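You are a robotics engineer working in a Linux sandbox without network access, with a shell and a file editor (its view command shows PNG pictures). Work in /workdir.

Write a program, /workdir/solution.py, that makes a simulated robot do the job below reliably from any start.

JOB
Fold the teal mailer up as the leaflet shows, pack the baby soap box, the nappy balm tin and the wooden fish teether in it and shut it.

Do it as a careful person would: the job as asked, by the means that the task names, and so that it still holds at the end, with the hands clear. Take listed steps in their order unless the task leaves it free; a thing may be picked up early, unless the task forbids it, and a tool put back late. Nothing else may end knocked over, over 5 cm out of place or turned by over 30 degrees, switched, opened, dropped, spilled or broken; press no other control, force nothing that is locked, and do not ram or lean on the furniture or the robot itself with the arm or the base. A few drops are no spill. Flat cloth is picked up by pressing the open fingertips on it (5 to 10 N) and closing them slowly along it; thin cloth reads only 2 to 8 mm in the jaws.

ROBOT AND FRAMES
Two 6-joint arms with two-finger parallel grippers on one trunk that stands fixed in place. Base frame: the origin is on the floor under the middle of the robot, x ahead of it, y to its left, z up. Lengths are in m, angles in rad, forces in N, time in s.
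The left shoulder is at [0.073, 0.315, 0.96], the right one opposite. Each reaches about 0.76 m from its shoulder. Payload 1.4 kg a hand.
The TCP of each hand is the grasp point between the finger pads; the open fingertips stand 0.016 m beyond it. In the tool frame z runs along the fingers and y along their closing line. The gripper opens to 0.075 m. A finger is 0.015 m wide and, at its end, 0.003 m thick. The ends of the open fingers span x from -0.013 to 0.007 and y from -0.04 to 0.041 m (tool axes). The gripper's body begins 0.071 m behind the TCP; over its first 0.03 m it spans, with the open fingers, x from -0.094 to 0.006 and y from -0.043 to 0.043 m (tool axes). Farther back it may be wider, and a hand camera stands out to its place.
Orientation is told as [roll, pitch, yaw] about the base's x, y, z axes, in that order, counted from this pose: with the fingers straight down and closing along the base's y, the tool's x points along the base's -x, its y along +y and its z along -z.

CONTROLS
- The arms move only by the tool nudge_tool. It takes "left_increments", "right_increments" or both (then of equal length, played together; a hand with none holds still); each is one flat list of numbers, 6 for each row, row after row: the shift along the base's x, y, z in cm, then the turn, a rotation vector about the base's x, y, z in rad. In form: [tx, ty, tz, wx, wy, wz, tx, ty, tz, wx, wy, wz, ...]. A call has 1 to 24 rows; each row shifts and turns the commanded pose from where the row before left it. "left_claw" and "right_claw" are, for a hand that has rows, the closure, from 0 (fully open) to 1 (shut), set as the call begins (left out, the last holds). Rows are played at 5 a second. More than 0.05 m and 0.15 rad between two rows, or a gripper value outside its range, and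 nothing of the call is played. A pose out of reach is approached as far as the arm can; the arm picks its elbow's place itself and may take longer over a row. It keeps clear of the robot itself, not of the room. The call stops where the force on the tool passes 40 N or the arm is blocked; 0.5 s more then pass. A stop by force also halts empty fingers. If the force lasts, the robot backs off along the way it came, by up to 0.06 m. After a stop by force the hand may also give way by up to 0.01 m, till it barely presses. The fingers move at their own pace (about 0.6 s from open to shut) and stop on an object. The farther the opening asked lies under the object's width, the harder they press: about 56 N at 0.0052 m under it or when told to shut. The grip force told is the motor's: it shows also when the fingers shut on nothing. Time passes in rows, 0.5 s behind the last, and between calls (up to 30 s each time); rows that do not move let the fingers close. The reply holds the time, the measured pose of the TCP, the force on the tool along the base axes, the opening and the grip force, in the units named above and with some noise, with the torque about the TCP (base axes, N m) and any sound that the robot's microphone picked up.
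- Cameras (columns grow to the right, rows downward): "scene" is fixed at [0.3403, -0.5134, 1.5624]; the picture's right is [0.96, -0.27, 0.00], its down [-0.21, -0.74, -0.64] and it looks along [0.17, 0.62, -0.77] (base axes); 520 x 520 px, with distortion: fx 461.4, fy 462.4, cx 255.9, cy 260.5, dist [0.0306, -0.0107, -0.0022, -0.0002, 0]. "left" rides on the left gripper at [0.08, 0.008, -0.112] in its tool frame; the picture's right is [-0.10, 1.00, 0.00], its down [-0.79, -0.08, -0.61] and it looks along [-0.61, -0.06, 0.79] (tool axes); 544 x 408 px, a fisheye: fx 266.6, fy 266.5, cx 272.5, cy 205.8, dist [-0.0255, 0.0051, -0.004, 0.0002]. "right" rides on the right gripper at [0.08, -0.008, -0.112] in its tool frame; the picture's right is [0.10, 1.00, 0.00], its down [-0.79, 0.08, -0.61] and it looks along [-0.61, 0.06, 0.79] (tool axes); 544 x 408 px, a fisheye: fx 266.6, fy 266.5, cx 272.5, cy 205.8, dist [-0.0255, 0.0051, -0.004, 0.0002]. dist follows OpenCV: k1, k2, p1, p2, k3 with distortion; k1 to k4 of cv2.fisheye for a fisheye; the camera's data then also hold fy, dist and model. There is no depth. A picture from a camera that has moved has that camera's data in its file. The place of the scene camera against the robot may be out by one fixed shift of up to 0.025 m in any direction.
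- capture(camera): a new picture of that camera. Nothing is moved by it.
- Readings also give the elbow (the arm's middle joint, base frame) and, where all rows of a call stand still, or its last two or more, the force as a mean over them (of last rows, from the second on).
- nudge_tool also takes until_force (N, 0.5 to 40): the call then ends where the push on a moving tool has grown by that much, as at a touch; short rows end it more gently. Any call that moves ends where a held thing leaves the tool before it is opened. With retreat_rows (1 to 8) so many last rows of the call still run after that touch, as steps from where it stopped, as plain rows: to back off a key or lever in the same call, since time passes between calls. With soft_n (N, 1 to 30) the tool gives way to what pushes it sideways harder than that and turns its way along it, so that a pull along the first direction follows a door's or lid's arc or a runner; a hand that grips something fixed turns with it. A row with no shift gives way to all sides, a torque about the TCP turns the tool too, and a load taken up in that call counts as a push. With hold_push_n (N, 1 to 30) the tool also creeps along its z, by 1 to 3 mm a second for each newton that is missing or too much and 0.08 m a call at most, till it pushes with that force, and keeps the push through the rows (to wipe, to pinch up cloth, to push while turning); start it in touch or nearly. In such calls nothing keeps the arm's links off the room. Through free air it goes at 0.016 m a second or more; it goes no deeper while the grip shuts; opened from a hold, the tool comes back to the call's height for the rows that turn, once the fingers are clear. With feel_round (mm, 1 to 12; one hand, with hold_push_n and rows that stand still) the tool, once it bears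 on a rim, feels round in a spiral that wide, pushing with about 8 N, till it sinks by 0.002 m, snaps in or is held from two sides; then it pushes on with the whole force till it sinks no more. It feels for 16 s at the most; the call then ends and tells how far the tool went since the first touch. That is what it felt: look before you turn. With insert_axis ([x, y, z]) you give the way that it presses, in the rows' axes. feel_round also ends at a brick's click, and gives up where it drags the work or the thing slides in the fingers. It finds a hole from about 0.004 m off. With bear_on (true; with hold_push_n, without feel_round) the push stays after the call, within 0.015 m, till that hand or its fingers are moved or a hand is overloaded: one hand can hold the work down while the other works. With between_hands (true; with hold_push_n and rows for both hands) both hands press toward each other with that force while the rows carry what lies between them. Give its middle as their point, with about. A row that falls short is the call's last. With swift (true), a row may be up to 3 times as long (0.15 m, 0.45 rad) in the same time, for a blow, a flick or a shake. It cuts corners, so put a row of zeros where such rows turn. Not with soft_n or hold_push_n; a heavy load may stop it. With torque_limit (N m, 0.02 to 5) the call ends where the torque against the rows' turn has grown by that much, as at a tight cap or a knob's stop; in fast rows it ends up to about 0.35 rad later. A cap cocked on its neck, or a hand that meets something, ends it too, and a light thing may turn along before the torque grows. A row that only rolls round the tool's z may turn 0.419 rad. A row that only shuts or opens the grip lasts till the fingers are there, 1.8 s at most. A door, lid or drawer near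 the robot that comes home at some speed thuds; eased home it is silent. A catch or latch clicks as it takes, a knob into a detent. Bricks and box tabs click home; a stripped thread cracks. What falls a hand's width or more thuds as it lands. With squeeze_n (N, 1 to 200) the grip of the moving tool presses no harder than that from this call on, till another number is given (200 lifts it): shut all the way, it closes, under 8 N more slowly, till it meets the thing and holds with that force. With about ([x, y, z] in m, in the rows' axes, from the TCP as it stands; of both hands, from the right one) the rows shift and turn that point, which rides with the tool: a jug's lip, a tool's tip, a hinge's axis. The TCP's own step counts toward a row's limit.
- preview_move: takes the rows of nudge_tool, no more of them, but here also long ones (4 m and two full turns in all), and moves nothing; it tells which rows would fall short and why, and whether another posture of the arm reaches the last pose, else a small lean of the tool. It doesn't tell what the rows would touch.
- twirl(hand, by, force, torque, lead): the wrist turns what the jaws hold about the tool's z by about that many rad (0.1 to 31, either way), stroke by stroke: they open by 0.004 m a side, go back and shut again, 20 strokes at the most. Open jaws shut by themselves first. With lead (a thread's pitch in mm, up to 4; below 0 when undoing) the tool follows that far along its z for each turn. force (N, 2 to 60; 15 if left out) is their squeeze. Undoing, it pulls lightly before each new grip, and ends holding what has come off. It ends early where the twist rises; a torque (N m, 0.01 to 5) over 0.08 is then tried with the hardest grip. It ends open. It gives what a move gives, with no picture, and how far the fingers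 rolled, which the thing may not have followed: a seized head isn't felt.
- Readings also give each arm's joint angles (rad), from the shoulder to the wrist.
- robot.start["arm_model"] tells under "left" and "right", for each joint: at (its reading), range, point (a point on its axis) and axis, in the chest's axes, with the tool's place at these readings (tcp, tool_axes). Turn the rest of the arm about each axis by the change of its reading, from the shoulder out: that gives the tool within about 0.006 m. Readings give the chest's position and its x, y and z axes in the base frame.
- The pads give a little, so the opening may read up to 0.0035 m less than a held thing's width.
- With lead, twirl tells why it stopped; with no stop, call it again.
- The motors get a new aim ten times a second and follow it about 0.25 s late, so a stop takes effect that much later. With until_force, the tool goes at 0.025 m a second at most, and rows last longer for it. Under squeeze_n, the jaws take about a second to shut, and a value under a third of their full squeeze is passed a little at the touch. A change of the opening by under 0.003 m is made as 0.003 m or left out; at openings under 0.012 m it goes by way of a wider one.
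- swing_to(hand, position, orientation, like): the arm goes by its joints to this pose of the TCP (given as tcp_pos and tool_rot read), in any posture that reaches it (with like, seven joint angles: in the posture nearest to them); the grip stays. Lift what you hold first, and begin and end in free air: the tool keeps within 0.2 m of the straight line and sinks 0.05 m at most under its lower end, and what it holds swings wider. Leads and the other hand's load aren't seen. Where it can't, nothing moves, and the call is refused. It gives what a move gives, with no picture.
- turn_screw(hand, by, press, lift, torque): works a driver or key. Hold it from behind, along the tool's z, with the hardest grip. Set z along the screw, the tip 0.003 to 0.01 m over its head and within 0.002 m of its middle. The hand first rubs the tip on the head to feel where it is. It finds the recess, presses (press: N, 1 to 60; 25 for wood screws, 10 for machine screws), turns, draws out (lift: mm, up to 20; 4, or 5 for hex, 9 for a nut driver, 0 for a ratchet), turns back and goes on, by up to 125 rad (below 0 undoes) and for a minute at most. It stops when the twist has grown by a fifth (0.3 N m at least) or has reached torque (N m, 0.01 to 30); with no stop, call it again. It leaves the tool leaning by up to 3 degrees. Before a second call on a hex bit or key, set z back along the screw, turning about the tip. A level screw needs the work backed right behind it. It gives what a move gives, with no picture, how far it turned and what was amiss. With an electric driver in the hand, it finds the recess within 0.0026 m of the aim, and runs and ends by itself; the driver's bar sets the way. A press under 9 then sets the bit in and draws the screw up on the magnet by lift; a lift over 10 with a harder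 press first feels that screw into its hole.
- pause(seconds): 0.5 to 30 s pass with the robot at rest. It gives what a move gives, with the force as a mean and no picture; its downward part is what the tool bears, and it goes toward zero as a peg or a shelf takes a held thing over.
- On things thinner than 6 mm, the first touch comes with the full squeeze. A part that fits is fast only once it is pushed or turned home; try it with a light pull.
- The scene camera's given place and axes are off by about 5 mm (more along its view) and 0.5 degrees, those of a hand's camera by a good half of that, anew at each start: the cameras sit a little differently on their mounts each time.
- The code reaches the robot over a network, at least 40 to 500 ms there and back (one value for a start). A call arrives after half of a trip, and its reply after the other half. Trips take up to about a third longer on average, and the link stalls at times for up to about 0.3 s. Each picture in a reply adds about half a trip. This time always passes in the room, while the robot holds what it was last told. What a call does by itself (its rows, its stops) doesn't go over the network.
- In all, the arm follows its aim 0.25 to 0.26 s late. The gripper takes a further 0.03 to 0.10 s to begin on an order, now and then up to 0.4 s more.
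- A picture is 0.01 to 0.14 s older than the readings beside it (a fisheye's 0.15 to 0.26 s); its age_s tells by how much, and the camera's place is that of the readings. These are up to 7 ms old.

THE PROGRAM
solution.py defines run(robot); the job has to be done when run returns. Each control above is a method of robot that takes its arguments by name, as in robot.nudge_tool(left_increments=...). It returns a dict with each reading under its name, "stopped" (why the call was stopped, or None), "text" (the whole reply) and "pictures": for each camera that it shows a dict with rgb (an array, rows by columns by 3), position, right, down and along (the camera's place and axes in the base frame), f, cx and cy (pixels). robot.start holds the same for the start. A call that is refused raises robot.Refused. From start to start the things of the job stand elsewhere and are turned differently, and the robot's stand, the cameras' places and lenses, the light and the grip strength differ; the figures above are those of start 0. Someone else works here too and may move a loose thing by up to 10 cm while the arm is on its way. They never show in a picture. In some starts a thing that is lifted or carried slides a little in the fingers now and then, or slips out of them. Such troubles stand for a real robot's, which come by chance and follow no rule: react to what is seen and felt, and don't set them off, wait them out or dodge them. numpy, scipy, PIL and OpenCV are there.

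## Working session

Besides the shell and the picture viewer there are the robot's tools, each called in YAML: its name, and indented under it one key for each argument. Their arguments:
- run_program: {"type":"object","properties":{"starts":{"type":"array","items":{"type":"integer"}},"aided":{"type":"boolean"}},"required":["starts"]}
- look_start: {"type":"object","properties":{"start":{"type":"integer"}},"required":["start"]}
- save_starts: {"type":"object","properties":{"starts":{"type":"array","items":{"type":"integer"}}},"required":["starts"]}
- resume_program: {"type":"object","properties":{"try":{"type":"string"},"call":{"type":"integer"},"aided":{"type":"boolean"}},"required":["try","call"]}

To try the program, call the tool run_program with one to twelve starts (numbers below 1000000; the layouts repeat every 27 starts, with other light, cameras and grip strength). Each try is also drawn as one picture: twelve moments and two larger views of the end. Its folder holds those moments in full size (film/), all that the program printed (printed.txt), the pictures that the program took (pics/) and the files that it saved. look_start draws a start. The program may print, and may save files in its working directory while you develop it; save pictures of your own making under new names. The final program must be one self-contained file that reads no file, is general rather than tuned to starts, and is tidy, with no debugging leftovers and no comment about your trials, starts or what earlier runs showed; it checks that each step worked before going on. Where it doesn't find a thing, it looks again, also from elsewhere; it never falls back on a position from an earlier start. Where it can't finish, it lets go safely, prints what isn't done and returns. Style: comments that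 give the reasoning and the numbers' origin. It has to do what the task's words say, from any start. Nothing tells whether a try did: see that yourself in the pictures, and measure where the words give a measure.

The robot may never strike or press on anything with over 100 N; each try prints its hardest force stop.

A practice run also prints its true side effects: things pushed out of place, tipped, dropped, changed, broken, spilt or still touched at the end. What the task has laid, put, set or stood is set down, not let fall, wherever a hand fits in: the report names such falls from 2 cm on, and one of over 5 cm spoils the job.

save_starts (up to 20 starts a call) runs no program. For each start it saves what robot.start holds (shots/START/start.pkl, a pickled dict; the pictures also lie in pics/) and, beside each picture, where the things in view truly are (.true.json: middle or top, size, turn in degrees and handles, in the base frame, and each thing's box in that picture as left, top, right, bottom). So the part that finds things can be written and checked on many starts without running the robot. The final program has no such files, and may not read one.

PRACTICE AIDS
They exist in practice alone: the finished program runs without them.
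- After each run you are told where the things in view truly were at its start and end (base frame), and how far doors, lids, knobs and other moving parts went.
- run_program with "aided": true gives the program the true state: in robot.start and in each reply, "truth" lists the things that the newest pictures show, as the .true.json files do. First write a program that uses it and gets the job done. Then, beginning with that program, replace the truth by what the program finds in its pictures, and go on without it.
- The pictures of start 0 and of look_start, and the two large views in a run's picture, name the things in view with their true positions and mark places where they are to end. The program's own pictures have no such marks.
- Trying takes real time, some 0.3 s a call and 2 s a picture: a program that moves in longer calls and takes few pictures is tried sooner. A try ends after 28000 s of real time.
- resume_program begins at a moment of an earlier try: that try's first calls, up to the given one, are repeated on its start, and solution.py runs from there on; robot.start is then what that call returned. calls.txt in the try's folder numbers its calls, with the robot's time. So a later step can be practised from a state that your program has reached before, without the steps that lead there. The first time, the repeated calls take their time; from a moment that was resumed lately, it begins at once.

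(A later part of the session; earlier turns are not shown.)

```bash
cd /workdir; cat src/p6_fold.py
```

```text
# ----------------------------------------------------------------------------------- folding
# A crease springs back by 13 degrees and by two fifths of the rest, so each is folded far beyond
# its place, or else held there by the next panel.

OVERVIEW = pose((160, -50, 180), -90, 5)  # sees the whole mailer, from beside the raised lid
WORKPLACE = on_table(410, 0, -90)  # for the mailer, once its walls stand
BY_THE_WING = pose((180, 110, 100), -90, 10, 10)


def look(rig, hand, spreads, M=OVERVIEW, slide=8, guesses=({},)):
    """Measure the mailer's place and the creases named in `spreads` from the pose M.

    `guesses` are the states that it may be in, each as the angles that differ from those known.
    """
    if M is not None:
        hand.fly(M)
    view = rig.view(hand)
    fit = max((measure(view, rig.box, {**rig.angles, **guess}, spreads, slide) for guess in guesses),
              key=lambda fit: fit.score)
    if not fit.good(0.5):
        raise Failed('the mailer does not look as it should')
    rig.box, rig.angles = fit.box, fit.angles
    return fit


def by_wing(angle, radius, level, side):
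    """Shut fingertips on a circle round the crease of the flat lid's wing."""
    return pose((92.3, 172, level) + ry(-angle) @ (radius, 0, 0), -90, 17, side)


def lift_wing(rig):
    """Raise a lid wing, which is short enough to be rubbed up, as a handle for the back wall."""
    hand = rig.right
    look(rig, hand, {'wing right': 10})
    rig.left.press_on(pose((-10, 165, 4), -20, 40), 20)
    # Pressed against the cut edge, 49 mm from the crease, the fingertips take it up by friction.
    hand.fly(by_wing(0, 58, 40, 12), jaws=0)
    level = hand.touch(by_wing(0, 58, 0, 12), 3)[2, 3]
    hand.move((by_wing(0, 47, level, 12), (-3, 0, -3)), step=3)
    edge = hand.tip()[0] - 92.3
    hand.move((by_wing(0, edge, level, 12), (-10, 0, -2)))
    hand.move(*[(by_wing(a, edge, level, 12), ry(-a) @ (-10, 0, 0)) for a in range(7, 43, 7)], step=3)
    hand.move(by_wing(42, edge + 10, level, 12), by_wing(42, edge + 14, level + 20, 12), step=6)
    # That leaves a gap under it, for a leaning hand to go in and sweep it over.
    hand.travel(by_wing(30, 70, 0, 45))
    level = hand.touch(by_wing(0, 57, 0, 45), 2)[2, 3]
    hand.move((by_wing(0, 44, level, 45), (0, 0, -1)), step=4)
    hand.move(*[by_wing(a, r, level, 45) for a, r in ((15, 41), (30, 39), (50, 37), (98, 36))], step=5)
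    hand.move(*[by_wing(a, r, level, 45) for a, r in ((70, 36), (40, 38), (35, 70))], step=8)
    rig.angles['wing right'] = 48
    look(rig, hand, {'wing right': 20}, BY_THE_WING)
    if rig.angles['wing right'] < 30:
        raise Failed('the lid wing has not come up')


def on_wing(back, lid, wing, lean, out=0):
    """A fork on the wing, its tips 20 mm from the crease; `lean` swings the hand in its plane."""
    grip = pose((124.3 + out, 168, 0), -90, lean, 90)
    return panel('wing right', back, lid, wing) @ backed(grip, -12)


# Back wall, lid, wing and lean on the way over: the lid trails, as its crease bends under the pull.
OVER_THE_BACK = [(18, -3, 44, 17), (38, -12, 40, 14), (58, -24, 34, 5), (80, -35, 26, -8),
                 (100, -42, 16, -18), (120, -47, 6, -24), (140, -52, -4, -28),
                 (155, -58, -12, -28), (168, -66, -16, -28), (176, -72, -16, -28)]


def raise_back(rig):
    """Pull the lid by its wing right over the floor, which leaves the back wall standing."""
    hand = rig.right
    rig.left.press_on(pose((20, -38, 4), 0, 15, -45), 22)
    look(rig, hand, {'wing right': 8, **dict.fromkeys(rig.angles, 8)}, BY_THE_WING, slide=4)
    back, lid, wing = [rig.angles.get(name, 0) for name in ('back', 'lid', 'wing right')]
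    keys = [key for key in OVER_THE_BACK if key[0] > back + 10]
    hand.fly(on_wing(back, lid, wing, keys[0][3], 45), jaws=20)
    hand.move(on_wing(back, lid, wing, keys[0][3]), step=6)
    hand.pinch('lid wing')
    push, aside = FREE, 0
    for key in keys + keys[-1:]:
        rig.angles.update(back=max(back, key[0] / 2), lid=key[1] / 2)  # if it were let go here
        push = hand.follow(shift(on_wing(*key), aside, 0, 0), push * (0, 1, 1), most=24)
        # Along the crease the hand gives way, or it would drag the blank from under the other.
        aside += 0.25 * hand.force()[0] * (abs(hand.force()[0]) > 3)
        if not hand.holds_card():
            raise Failed('the lid wing slipped out of the fingers')
    hand.move((shift(on_wing(150, -58, -10, -26), aside, 0, 0), push / 3),
              shift(on_wing(120, -44, 5, -22), aside, 0, 0), on_wing(100, -36, 25, -14),
              on_wing(90, -33, 45, -5))
    hand.withdraw(25, 45)
    rig.angles.update({'back': 85, 'lid': -25, 'wing right': 10,
                       'back ear right': -40, 'back ear left': -40})
    look(rig, hand, {'back': 10, 'lid': 10, 'wing right': 15, 'back ear right': 20, 'back ear left': 20})
    if rig.angles['back'] < 74:
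        raise Failed('the back wall does not stand')


def on_front(front, height=36):
    """A fork on the front wall, `height` from its crease, leaning out to the hand's own side."""
    return panel('front', front) @ pose((45, -54 - height, 0), 0, 30, -90)


def tipped(angle, v):
    """The mailer tipped backwards over the line at v on the table."""
    return about((0, v, 0), rx(-angle))


def lift_front(rig, hand, tipper):
    """Tip the mailer by its lid, take the front wall as it comes off the table, and stand it up."""
    front = rig.angles['front']
    hand.fly(pose((190, -30, 190), 0, 25, -20), jaws=64)
    on_lid = apply(panel('lid', rig.angles['back'], rig.angles['lid']), [(0, 190, 45), (0, 190, 3)])
    tipper.move(shift(tipper.goal(), 0, 0, 12))
    tipper.travel(pose((0, 10, 90), 0, 15, -45), pose(on_lid[0], 0, 15, -45))
    # The back ears stand out behind the wall, so the mailer rolls over a line 30 mm behind it.
    # Of the fingers' 55 degrees, about 15 go into the creases.
    tipper.move(*[pose(apply(tipped(a, 85), on_lid[1]), 0, 15 + a / 5.5, a / 2.2 - 45)
                  for a in range(0, 56, 11)], step=8)
    angles = {**rig.angles, 'back': rig.angles['back'] - 9, 'lid': rig.angles['lid'] - 5,
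              'back ear right': -25, 'back ear left': -25}
    view, spreads = rig.view(hand), {'back': 5, 'lid': 5, 'back ear right': 10, 'back ear left': 10}
    fit = max((Fit(view, shift(rig.box @ tipped(a, 85), slid, 0, 0), angles, spreads, 1e-3, (8, 3))
               for a in (30, 38, 46) for slid in (0, 12)), key=lambda fit: fit.score)
    if not fit.good(0.6):
        raise Failed('the mailer is not tipped as it should be')
    mailer = inverse(rig.box) @ fit.error @ fit.box
    hand.travel(mailer @ on_front(front, 92))
    hand.move(mailer @ on_front(front, 33))
    hand.pinch('front wall')
    tipper.move(backed(tipper.goal(), 50), step=12)
    tipper.travel(pose((200, 30, 200), -20, 20, -20))
    rig.box, rig.angles = WORKPLACE, {**angles, 'front': 60, 'back': 79, 'lid': -28}
    hand.move(*[shift(tipped(tilt, 54) @ on_front(max(front, angle)), 0, 0, z) for tilt, angle, z in
                ((45, 0, 25), (35, 25, 20), (22, 55, 12), (8, 80, 8), (0, 90, 12))])


def raise_front(rig):
    """Fold the front wall beyond upright, and go on holding it."""
    hand = rig.right
    look(rig, hand, {'front': 10, 'back': 5, 'lid': 5})
    if rig.angles['front'] < 45:
        lift_front(rig, hand, rig.left)
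    else:
        hold_front(rig, hand)
    height = hand.touch(on_front(90), 8)[2, 3] - HALF
    hand.move((on_front(105, height), (0, 2, -8)), (on_front(118, height), (0, 4, -8)), step=6)
    hand.move((on_front(90, height), (0, 0, -10)))
    rig.angles['front'] = 89
    look(rig, rig.left, {'front': 5, 'back': 8, 'lid': 8, 'wing right': 8, 'back ear right': 15,
                         'back ear left': 15}, slide=12)
    if not hand.holds_card() or rig.angles['front'] < 75:
        raise Failed('the front wall does not stand')


def astray(rig):
    return norm((rig.box - WORKPLACE)[:3, 3]) > 30 or abs(wrap(yaw_of(rig.box) + 90)) > 12


def hold_front(rig, hand):
    """Take the front wall and press it down, so that the other hand can work on the far side."""
    if hand.holds_card():
        return
    other = rig.other(hand)
    if other.holds_card():
        other.withdraw(24, 50)
    other.rest()
    look(rig, hand, {'front': 5, 'back': 5, 'lid': 5})
    hand.fly(on_front(rig.angles['front'], 95), jaws=30)
    hand.move(on_front(rig.angles['front']))
    hand.pinch('front wall')
    if astray(rig):  # the next move then takes the mailer along
        rig.box = WORKPLACE
        hand.move(shift(on_front(89), 0, 0, 3), step=6)
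    hand.touch(on_front(89), 10)
    rig.angles['front'] = 89


def bring_back(rig, hand):
    """Slide a mailer that has strayed to where it is in reach, unless the lid bars the way."""
    if astray(rig) and rig.angles['lid'] < 8 and not rig.other(hand).holds_card():
        hold_front(rig, hand)
        hand.withdraw(24, 50)
        look(rig, hand, {'lid': 5}, slide=12)


def by_front_ear(angle, out=36, up=22):
    """Shut fingertips behind the front ear, `out` from its crease and `up` from the floor."""
    point = apply(panel('front ear right', 90, angle), (99.8 + out, -54 - up, -4))
    return pose(point, -90, np.interp(angle, [0, 165], [25, -5]), 45)


def by_back_ear(angle, back, up=24):
    """The same for the back ear; the hand leans more and more to stay clear of the lid."""
    point = apply(panel('back ear right', back, angle), (133.8, 54 + up, -4))
    turns = [0, 45, 90, 135, 165]
    return pose(point, -90, np.interp(angle, turns, [0, 10, 25, 40, 45]),
                np.interp(angle, turns, [48, 46, 40, 25, 20]))


def fold_ears(rig, hand):
    """Sweep each ear flat against its wall, from where it springs back to a right angle."""
    side = hand.side
    hold_front(rig, rig.other(hand))
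    look(rig, hand, {'front': 3, 'back': 5, 'lid': 5, 'back ear' + side: 15})
    back = max(80, rig.angles['back'])
    hand.fly(shift(by_front_ear(-25), 20, 0, 70), jaws=0)
    hand.move(by_front_ear(-25), step=15)
    hand.move(*map(by_front_ear, np.linspace(0, 172, 9)))
    hand.move(*map(by_front_ear, (130, 100, 75)), shift(by_front_ear(70), 20, 0, 60), step=15)
    behind = by_back_ear(-45, back, 26)
    hand.travel(pose((180, 40, 80), -90, 5, 45), shift(behind, 40, 15, 30))
    hand.move(behind, step=15)
    hand.move(*[by_back_ear(a, min(88, back + 4)) for a in np.linspace(-25, 172, 11)],
              (by_back_ear(172, min(88, back + 4)), (0, 2 * (back > 86), 0)))
    hand.move(*[by_back_ear(a, back) for a in (130, 100, 70)], step=15)
    if back < 86:  # the wall has been pushed over a little: set it up again from behind
        hand.move(*[pose(p, -90, 0, 60) for p in ((135, 45, 40), (135, 85, 40), (85, 83, 45))], step=15)
        hand.move(pose((85, 62, 46), -90, 0, 60), (pose((85, 58, 46), -90, 0, 60), (0, -3, 0)), step=6)
        hand.move(pose((85, 74, 45), -90, 0, 60), step=3)
        hand.move(pose((140, 78, 55), -90, 0, 60), step=15)
    # An ear that the hand has brushed outwards would stop the side wall from rising.
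    hand.move(pose((160, 10, 55), -90, 10, 45), by_front_ear(30, 28, 32), step=15)
    hand.move(by_front_ear(80, 28, 32), by_front_ear(115, 28, 32))
    hand.move(by_front_ear(70, 28, 32), pose((160, -30, 70), -90, 10, 40))
    rig.angles.update({'front ear' + side: 86, 'back ear' + side: 84})
    look(rig, hand, {'front': 3, 'back': 5, 'lid': 5, 'front ear' + side: 10, 'back ear' + side: 10},
         pose((170, -20, 110), -90, 10, 20))
    if min(rig.angles['front ear' + side], rig.angles['back ear' + side]) < 60:
        raise Failed('a%s ear has not stayed folded' % side)


# A rolled side wall's outer, top and inner crease: sprung open, stuck on its tabs, and locked.
SPRUNG, STUCK, LOCKED = (52, 50, 55), (90, 70, 107), (90, 90, 90)


def side_wall(side, outer, top, inner):
    return {'outer' + side: outer, 'top' + side: top, 'inner' + side: inner}


def by_inner_wall(outer, top, inner, side, jaws=0, out=38):
    """The inboard fingertip on the inner wall's back, `out` from its crease."""
    point = apply(panel('inner right', outer, top, inner), (168.1 + out, -10, -3))
    R = attitude(-90, 15, side)
    return at(point + R[:, 1] * np.sign(R[0, 1]) * jaws / 2, R)


def raise_side(rig, hand):
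    """Lift the side wall, stand it against the ears and bend its upper half in over them."""
    holder, side = rig.other(hand), hand.side
    held = at(holder.tip(), holder.goal()[:3, :3])

    def rolled(angle, press):
        return about((105, 0, 0), ry(angle)) @ held, (0, 0, -press)

    # Rolling the mailer by 8 degrees, which leaves no fold, lifts this side's end off the table.
    hand.fly(pose((250, -10, 70), -90, 10, 45), jaws=0)
    hand.move(pose((242, -10, 7), -90, 10, 45))
    holder.move(rolled(4, 10), rolled(8, 10))
    hand.move(pose((208, -10, 7), -90, 10, 45), pose((208, -10, 17), -90, 10, 45))
    holder.move(rolled(4, 10), rolled(0, 18))
    rig.box = shift(rig.box, *holder.axes() @ ((holder.tip() - held[:3, 3]) * (1, 1, 0)))
    hand.move(by_inner_wall(25, 0, 0, 45), by_inner_wall(40, 0, 0, 40))
    # The inboard finger folds, and the outboard one keeps the outer wall from bulging.
    hand.move(by_inner_wall(55, 0, 0, 30, 44), jaws=44, step=7)
    hand.move(by_inner_wall(75, 0, 0, 25, 44), by_inner_wall(92, 0, 0, 20, 44))
    rig.angles.update({**side_wall(side, 87, 7, 6), 'front ear' + side: 89, 'back ear' + side: 89})
    look(rig, hand, {'front': 3, 'back': 3, 'lid': 3, 'outer' + side: 5}, None, slide=5)
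    if rig.angles['outer' + side] < 75:
        raise Failed('the%s side wall has not come up' % side)
    hand.move(by_inner_wall(92, 0, 0, 20, 22, 32), jaws=22, step=3)
    hand.move(*[by_inner_wall(*key, 22, 30) for key in
                ((90, 25, 10, 15), (90, 45, 22, 8), (90, 58, 33, 0))], step=6)
    rig.angles.update(side_wall(side, *SPRUNG))
    # As they open, the inboard finger pulls the wall upright and the outboard one gets past it.
    hand.move(over_side(50, 66, 68), jaws=68, step=2)
    hand.move(over_side(52, 47, 68), step=6)


def over_side(u, z, jaws, side=0):
    """The fingers astride the side wall, with the inboard fingertip at u and z."""
    R = attitude(-90, 18, side)
    return at((u, -10, z) + R[:, 1] * np.sign(R[0, 1]) * jaws / 2, R)


def gather_side(hand):
    """Get the fingers round a side wall that has been rolled before and has sprung open."""
    def by_outer_wall(outer, side, jaws):
        R = attitude(-90, 15, side)
        point = apply(panel('outer right', outer), (141, -10, -2))
        return at(point - R[:, 1] * np.sign(R[0, 1]) * jaws / 2, R)

    hand.fly(backed(by_outer_wall(35, 50, 75), 70), jaws=75)
    hand.move(*[by_outer_wall(*key, 75) for key in ((35, 50), (55, 48), (72, 40), (88, 25))])
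    hand.move(by_outer_wall(88, 12, 58), jaws=58, step=5)


def roll_side(rig, hand):
    """Roll the side wall over the ears and squeeze it shut, so that its tabs click home."""
    side = hand.side
    hold_front(rig, rig.other(hand))
    if rig.angles.get('inner' + side, 0) < 20:
        rig.heard = ''
        raise_side(rig, hand)
    else:
        gather_side(hand)
    # Only a push close to the narrow top strip folds it far enough to press the tabs down later.
    for key in ((64, 55, 48, 12), (80, 62, 31, 25), (88, 65, 20, 38)):
        hand.move(over_side(*key), jaws=key[2], step=4)
    hand.move((over_side(88, 60, 20, 38), (-1, 0, -10)), (over_side(88, 56, 20, 38), (-1, 0, -20)), step=4)
    hand.move(over_side(80, 56, 31, 22), jaws=31, step=4)
    hand.move((over_side(79, 37, 31), (0, 0, -4)), (over_side(75, 14, 31), (0, 0, -2)), step=4)
    # The tabs ride up on the floor, and would jam under a grip above 25 mm or one that bears down.
    hand.move(over_side(82, 17, 23), jaws=23, step=3)
    hand.move(over_side(90, 20, 15), jaws=15, step=3)
    # The squeeze brings them over the slots, but they would skip back as it ends. Rocking makes
    # the pads slip, so that they walk down and drag the tabs in.
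    hand.grip(0, squeeze_n=13)
    for _ in range(3):
        M = at(hand.tip(), hand.goal()[:3, :3])
        if 'click' not in rig.heard and M[2, 3] > 8:
            hand.move((M, (0, 0, -20)), (about(M[:3, 3], rx(18)) @ M, (0, 0, -22)), (M, (0, 0, -22)), step=5)
    hand.relax()
    u, v, _ = hand.tip()
    hand.grip(26, squeeze_n=200)
    hand.move(pose((u, v, 80), -90, 20), step=20)
    # Turned across the top strip, the fingertips are sure to bear on its inner edge.
    hand.move(pose((u - 3, -5, 75), -55, -2), jaws=0)
    M = hand.touch(pose((u - 3, -5, 63), -55, -2), 20)
    if abs(hand.tip()[0] - M[0, 3]) < 6:  # else the wall has sprung open
        hand.move((M, (0, 0, -31)))
    hand.move(shift(M, 0, 0, 30))
    if 'click' not in rig.heard:
        look(rig, hand, {'back': 5, 'lid': 5, **side_wall(side, 4, 4, 4)}, slide=4,
             guesses=[side_wall(side, *state) for state in (SPRUNG, STUCK)])
        raise Failed('the%s side wall has not locked' % side)
    rig.angles.update(side_wall(side, *LOCKED), back=89)
    look(rig, hand, {'back': 5, 'lid': 5})
```

```bash
cd /workdir; cat src/p4_hand.py src/p7_pack.py
```

```text
# ------------------------------------------------------------------------------------ moving

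FREE = np.zeros(3)
ROW = (30, 0.125)  # mm and rad in one row, safely under the robot's limits
HOME = on_table(400, 0, -90)  # where both arms reach all of the mailer
REST = pose((330, -40, 200), -90, 5)  # beside it, out of the other arm's way


class Hand:
    """One hand. Poses are its fingertips', in the mailer's frame, mirrored for the left hand."""

    def __init__(self, rig, name):
        self.rig, self.name, self.side = rig, name, ' ' + name
        self.arm = Arm(rig.robot.start, name)
        self.flip = np.diag([1.0 if name == 'right' else -1.0, 1, 1, 1])
        self.sag = np.zeros(3)  # how far the arm comes to rest from its command
        self.jaws = 75          # the opening last asked for
        self.restart()

    def restart(self):
        """Take the measured pose as the command, as the robot does after a stop."""
        self.command, self.aim, self.push = self.read(), self.place(), FREE

    def read(self):
        reply = self.rig.reply
        R = Rotation.from_euler('xyz', reply[self.name + '_tool_rot']).as_matrix()
        return at(1000 * np.array(reply[self.name + '_tcp_pos']), R @ np.diag([-1.0, 1, -1]))

    def joints(self):
        return self.arm.solve(self.read() @ TIP)[0]

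    def load(self):
        reply = self.rig.reply
        return np.array(reply.get(self.name + '_mean force', reply[self.name + '_wrist_force']))

    def place(self):
        """Where the fingertips truly are, in the base frame."""
        q, load = self.joints(), self.load()
        load = load * np.clip(norm(load) / 3 - 1, 0, 1)  # the first 3 N are joint friction
        return self.arm.truly(q + FLEX * (self.arm.levers(q) @ load))

    def axes(self):
        return (self.rig.box @ self.flip)[:3, :3]

    def to_base(self, M):
        return self.rig.box @ self.flip @ M @ np.diag([1, self.flip[0, 0], 1, 1])

    def to_own(self, M):
        return self.flip @ inverse(self.rig.box) @ M @ np.diag([1, self.flip[0, 0], 1, 1])

    def fixed(self, M):
        """The pose that M would be with the mailer at HOME."""
        return self.flip @ inverse(self.rig.box) @ HOME @ self.flip @ M

    def goal(self):
        return self.to_own(self.aim)

    def tip(self):
        return self.to_own(self.place())[:3, 3]

    def lag(self):
        return norm(self.goal()[:3, 3] - self.tip())

    def force(self):
        return self.axes().T @ self.load()

    def opening(self):
        return 1000 * self.rig.reply[self.name + '_opening']

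    def margin(self, *poses):
        """The least room that these poses leave to the joints' limits and the robot's trunk."""
        room = []
        for M in map(self.to_base, poses):
            corners = apply(M, [(78, 0, -128), (-46, 0, -206), (-92, 0, -96)])
            trunk = np.maximum(corners[:, 0] - 190, corners[:, 2] - 920).min()
            room += [self.arm.solve(inverse(self.arm.stand()) @ M)[1], trunk / 125]
        return min(room)

    def order(self, M, push):
        """The command that brings the fingertips to M (base frame) while they push with `push`.

        At the end of its reach, the hand leans towards the shoulder as far as it has to.
        """
        x, y, _ = M[:3, 3] - self.arm.points[0]
        across = np.array([y, -x, 0]) / np.hypot(x, y)
        for lean in np.radians(range(0, 15)):
            leant = about(M[:3, 3], spin(across, lean)) @ M
            true = self.arm.solve(inverse(self.arm.stand()) @ leant)[0]
            q = true - self.arm.misreading(true - self.arm.misreading(true))
            q += (1 / STIFFNESS + FLEX) * (self.arm.levers(q) @ push)
            q[-1] = np.clip(q[-1], *self.arm.limits[-1] + (0.03, -0.03))
            command = shift(self.arm.forward(q)[0], *-self.sag)
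            miss = norm((self.arm.stand() @ self.arm.forward(true)[0] - M)[:3, 3])
            if self.arm.solve(command)[1] > 0.01 and miss < 10:
                return command @ inverse(TIP)
        raise Failed('a pose is out of the reach of the %s arm' % self.name)

    def plan(self, keys, step):
        """Commands through the keys, each a pose or a (pose, force), `step` mm apart."""
        rows = []
        for key in keys:
            M, push = key if isinstance(key, tuple) else (key, FREE)
            M, push, A = self.to_base(M), self.axes() @ push, self.aim
            n = int(np.ceil(max(1, norm((M - A)[:3, 3]) / step, norm(push - self.push) / 5,
                                norm(turn_between(A, M)) / min(0.12, 0.012 * step))))
            rows += [self.order(blend(A, M, t), self.push + t * (push - self.push))
                     for t in np.arange(1, n + 1) / n]
            self.aim, self.push = M, push
        return rows

    def move(self, *keys, step=10, jaws=None, **options):
        self.rig.play({self: self.plan(keys, step)}, {self: jaws}, **options)

    def travel(self, *keys, jaws=None):
        """A quick move through free air, which also shows how far the arm sags."""
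        self.move(*keys, step=35, jaws=jaws)
        self.sag = self.sag + 0.3 * ((self.read() - self.command)[:3, 3] - self.sag)

    def arc(self, M):
        """The way to M by even joint turns, which stays within reach, kept from dipping."""
        a, b = self.arm.solve(self.aim)[0], self.arm.solve(self.to_base(M))[0]
        n, floor = int(np.abs(b - a).max() / 0.3) + 1, min(self.goal()[2, 3], M[2, 3])
        keys = [self.to_own(self.arm.forward(a + (b - a) * i / n)[0]) for i in range(1, n)]
        return [shift(K, 0, 0, max(0, floor - K[2, 3])) for K in keys] + [M]

    def fly(self, M, jaws=None):
        self.travel(*self.arc(M), jaws=jaws)

    def rise(self, z):
        if self.goal()[2, 3] < z:
            self.move(shift(self.goal(), 0, 0, z - self.goal()[2, 3]), step=20)

    def lower(self, z):
        """Go straight down to the height z in short steps; stay where something bears the hand."""
        while self.goal()[2, 3] > z + 0.1:
            self.move(shift(self.goal(), 0, 0, -min(11, self.goal()[2, 3] - z)))
            if self.force()[2] > 8:
                return self.relax()

    def rest(self):
        if norm((self.goal() - self.fixed(REST))[:3, 3]) > 20:
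            self.rise(130)
            self.fly(self.fixed(REST))

    def grip(self, jaws, **options):
        self.rig.play({self: [self.command]}, {self: jaws}, **options)

    def holds_card(self):
        return self.jaws == 0 and 1.2 < self.opening() < 5

    def pinch(self, what):
        self.grip(0)
        if not self.holds_card():
            raise Failed('the %s hand missed the %s' % (self.name, what))

    def relax(self):
        """Stop pushing, and stay where the fingertips are."""
        self.aim, self.push = self.place(), FREE
        self.move(self.goal())

    def withdraw(self, jaws, distance):
        if self.push.any():
            self.relax()
        self.grip(jaws)
        self.move(backed(self.goal(), distance), step=12)

    def press_on(self, M, press):
        """Hold the card down with shut fingertips."""
        self.rise(M[2, 3] + 30)
        self.fly(shift(M, 0, 0, 30), jaws=0)
        self.touch(M, press)

    def touch(self, M, press):
        """Step down until the fingers bear near M, press there, and return the pose of the touch."""
        self.move(shift(M, 0, 0, 5))
        idle = min(2, self.force()[2])
        for z in np.arange(2, -14, -2.5):
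            self.move(shift(M, 0, 0, z))
            if self.force()[2] > max(7, idle + 6):  # clear of the joints' friction
                break
        M = at(self.tip(), M[:3, :3])
        self.aim, self.push = self.to_base(M), -self.load()
        self.move((M, (0, 0, -press)))
        return M

    def follow(self, M, push, most=14):
        """Go to M against a crease, and return the push that should make up for the lag."""
        self.move((M, push), step=8)
        lag = M[:3, 3] - self.tip()
        levers = self.arm.levers(self.joints()) @ self.axes()
        give = 1000 * levers.T @ (levers * (1 / STIFFNESS + FLEX)[:, None])
        push = push + 0.8 * np.linalg.solve(give + np.eye(3), lag)
        return push * min(1, most / (norm(push) + 1e-9))

    def parts(self, own_camera):
        """The arm as convex parts in the base frame, for masking it in pictures."""
        M, parts = self.place(), hand_parts(self.opening())
        if own_camera:
            return [apply(M, part) for part in parts]
        parts.append(block((-20, 98), (-22, 22), (-108, -150)))
        cube, joints = block(*[(-42, 42)] * 3), self.arm.forward(self.joints())[1]
        return ([apply(M, part) for part in parts]
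                + [np.vstack([a + cube, b + cube]) for a, b in zip(joints[1:], joints[2:])])


class Rig:
    """The robot's two hands and cameras, and what is known of the mailer."""

    def __init__(self, robot):
        self.robot, self.reply = robot, robot.start
        self.box, self.angles = HOME, {}
        self.left, self.right = self.hands = Hand(self, 'left'), Hand(self, 'right')
        self.soap, self.tin, self.fish = self.things = things_to_pack()
        self.calibration = Calibration(self.hands)
        self.carried, self.heard = None, ''

    def other(self, hand):
        return self.left if hand is self.right else self.right

    def call(self, control, **arguments):
        try:
            self.reply = getattr(self.robot, control)(**arguments)
        except self.robot.Refused as refusal:
            raise Failed('the robot refused a move: %s' % refusal)
        self.heard += ' '.join(re.findall(r'heard: (.*)', self.reply['text']))

    def play(self, paths, jaws, **options):
        """Send the hands' commands as rows of increments, 24 at a time."""
        paths = {hand: list(path) for hand, path in paths.items()}
        while any(paths.values()):
            arguments, sent = {}, {}
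            for hand, path in paths.items():
                sent[hand] = rows = [hand.command]
                while path and len(rows) <= 24:
                    A, B = rows[-1], path[0]
                    size = max(norm((B - A)[:3, 3]) / ROW[0], norm(turn_between(A, B)) / ROW[1])
                    rows.append(path.pop(0) if size <= 1 else blend(A, B, 1 / np.ceil(size)))
            for hand, rows in sent.items():
                rows += rows[-1:] * (max(map(len, sent.values())) - len(rows))
                arguments[hand.name + '_increments'] = [
                    float(x) for A, B in zip(rows, rows[1:])
                    for x in np.r_[(B - A)[:3, 3] / 10, turn_between(A, B)]]
                if jaws.get(hand) is not None:
                    hand.jaws = jaws[hand]
                    arguments[hand.name + '_claw'] = float(1 - np.clip(hand.jaws, 0, 75) / 75)
            self.call('nudge_tool', **arguments, **options)
            for hand, rows in sent.items():
                hand.command = rows[-1]
            text = self.reply['text']
            if 'held thing left' in text and not self.carried:
                # Card sliding out of the fingers stops both arms; take up the rest of the rows.
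                row = int(re.search(r'stopped in row (\d+)', text).group(1))
                for hand in self.hands:
                    paths[hand] = sent.get(hand, [hand.command] * (row + 1))[row:] + paths.get(hand, [])
                    hand.command = hand.read()
            elif self.reply['stopped'] or 'short' in text:
                for hand in self.hands:
                    hand.restart()
                raise Failed('a move was stopped (%s)' % (self.reply['stopped'] or 'it fell short'))

    def view(self, hand):
        """A picture from this hand at rest, its camera placed by the arm's calibration."""
        self.call('pause', seconds=0.5)  # the picture is up to 0.26 s older than the readings
        picture = self.robot.capture(camera=hand.name)['pictures'][hand.name]
        axes = Rotation.from_matrix(np.c_[picture['right'], picture['down'], picture['along']])
        hand.mount = inverse(hand.read() @ TIP) @ at(1000 * np.array(picture['position']),
                                                     axes.as_matrix())
        view = View(picture, hand.place() @ hand.mount @ hand.arm.camera())
        for other in self.hands:
            for part in other.parts(other is hand):
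                view.hide(part)
        return view


# ----------------------------------------------------------------------------------- packing

CARRY = 80  # fingertips' height over the table, with which a thing clears the 60 mm walls
FLOOR = 2 * HALF
UPRIGHT = {'back': 3, 'lid': 6}


def lies_inside(rig, thing):
    """Is the thing's middle within the walls, which stand 95 and 52 mm from the floor's?"""
    if thing.pose is None:
        return False
    return bool((np.abs((inverse(rig.box) @ thing.pose)[:2, 3]) < (80, 38)).all())


def free_end(rig, hand):
    """+1 for the hand's own end of the mailer, or -1 where a thing lies there already."""
    taken = [hand.to_own(thing.pose)[0, 3] for thing in rig.things if thing.packed]
    return -1 if taken and taken[0] > 0 else 1


def spread_out(hand):
    """Open the fingers between the first two things, which makes room for the third."""
    M = pose((0, 3, CARRY), -90, PACK_LEAN)
    hand.move(M, step=20, jaws=8)
    hand.lower(FLOOR + 6)
    for jaws in (24, 40, 52, 60):
        hand.grip(jaws)
    hand.move(M, step=15, jaws=52)


def check_hold(rig):
    hand, thing, _ = rig.carried
    if abs(hand.opening() - thing.width) > 12:
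        raise Failed('the %s has slipped out of the fingers' % thing.name)


def put_in(rig, hand, thing):
    """Carry the thing low to the mailer's side, lift it over the wall and set it down inside."""
    hand.rise(35)
    hand.fly(pose((190, -20, 35), -90, PACK_LEAN))
    check_hold(rig)
    held = hand.place() @ rig.carried[2]
    score, seen = thing.seek(rig.view(hand), held[:3, 3], 24)
    if score > 0.6:  # it may have slid along the pads
        slid = np.clip((inverse(hand.place()) @ seen - rig.carried[2])[:3, 3] @ (1, 0, 0), -20, 20)
        rig.carried = hand, thing, shift(rig.carried[2], slid, 0, 0)
    middle = hand.to_own(hand.aim @ rig.carried[2])[:3, 3] - hand.goal()[:3, 3]
    down = pose((thing.slot * free_end(rig, hand), 2, FLOOR) - middle, -90, PACK_LEAN)
    hand.travel(shift(hand.goal(), -10, 0, CARRY - 35), shift(down, 0, 0, CARRY - down[2, 3]))
    check_hold(rig)
    hand.lower(down[2, 3])
    check_hold(rig)
    if hand.goal()[2, 3] > down[2, 3] + thing.HEIGHT + 8:
        raise Failed('the %s has met a wall' % thing.name)
    release(rig)
    hand.move(shift(hand.goal(), 0, 0, CARRY), step=15)


def pack(rig, thing):
    """Pick the thing up and put it in, unless it lies there, and see that it does."""
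    for hand in rig.hands:
        if hand.holds_card():
            hand.withdraw(24, 50)
    find_things(rig)
    hand = hand_for(rig, thing.pose[:3, 3])
    rig.other(hand).rest()
    hand.rise(130)
    look(rig, hand, UPRIGHT)
    bring_back(rig, hand)
    if not lies_inside(rig, thing):
        hand = pick(rig, thing, [PACK_LEAN])
        if hand is None:
            make_room(rig, apply(rig.box, OUTLINE))
            hand = pick(rig, thing, [PACK_LEAN])
        if hand is None:
            raise Failed('the %s lies where it can not be taken' % thing.name)
        put_in(rig, hand, thing)
    view = look(rig, hand, UPRIGHT, pose((30, 0, 130), -90, 8)).view
    score, seen = thing.seek(view, thing.pose[:3, 3] + (0, 0, FLOOR), 30)
    thing.pose = seen if score > 0.6 else None
    if not lies_inside(rig, thing):
        raise Failed('the %s is not to be seen in the mailer' % thing.name)
    thing.packed = True
    if sum(other.packed for other in rig.things) == 2:
        spread_out(hand)
```

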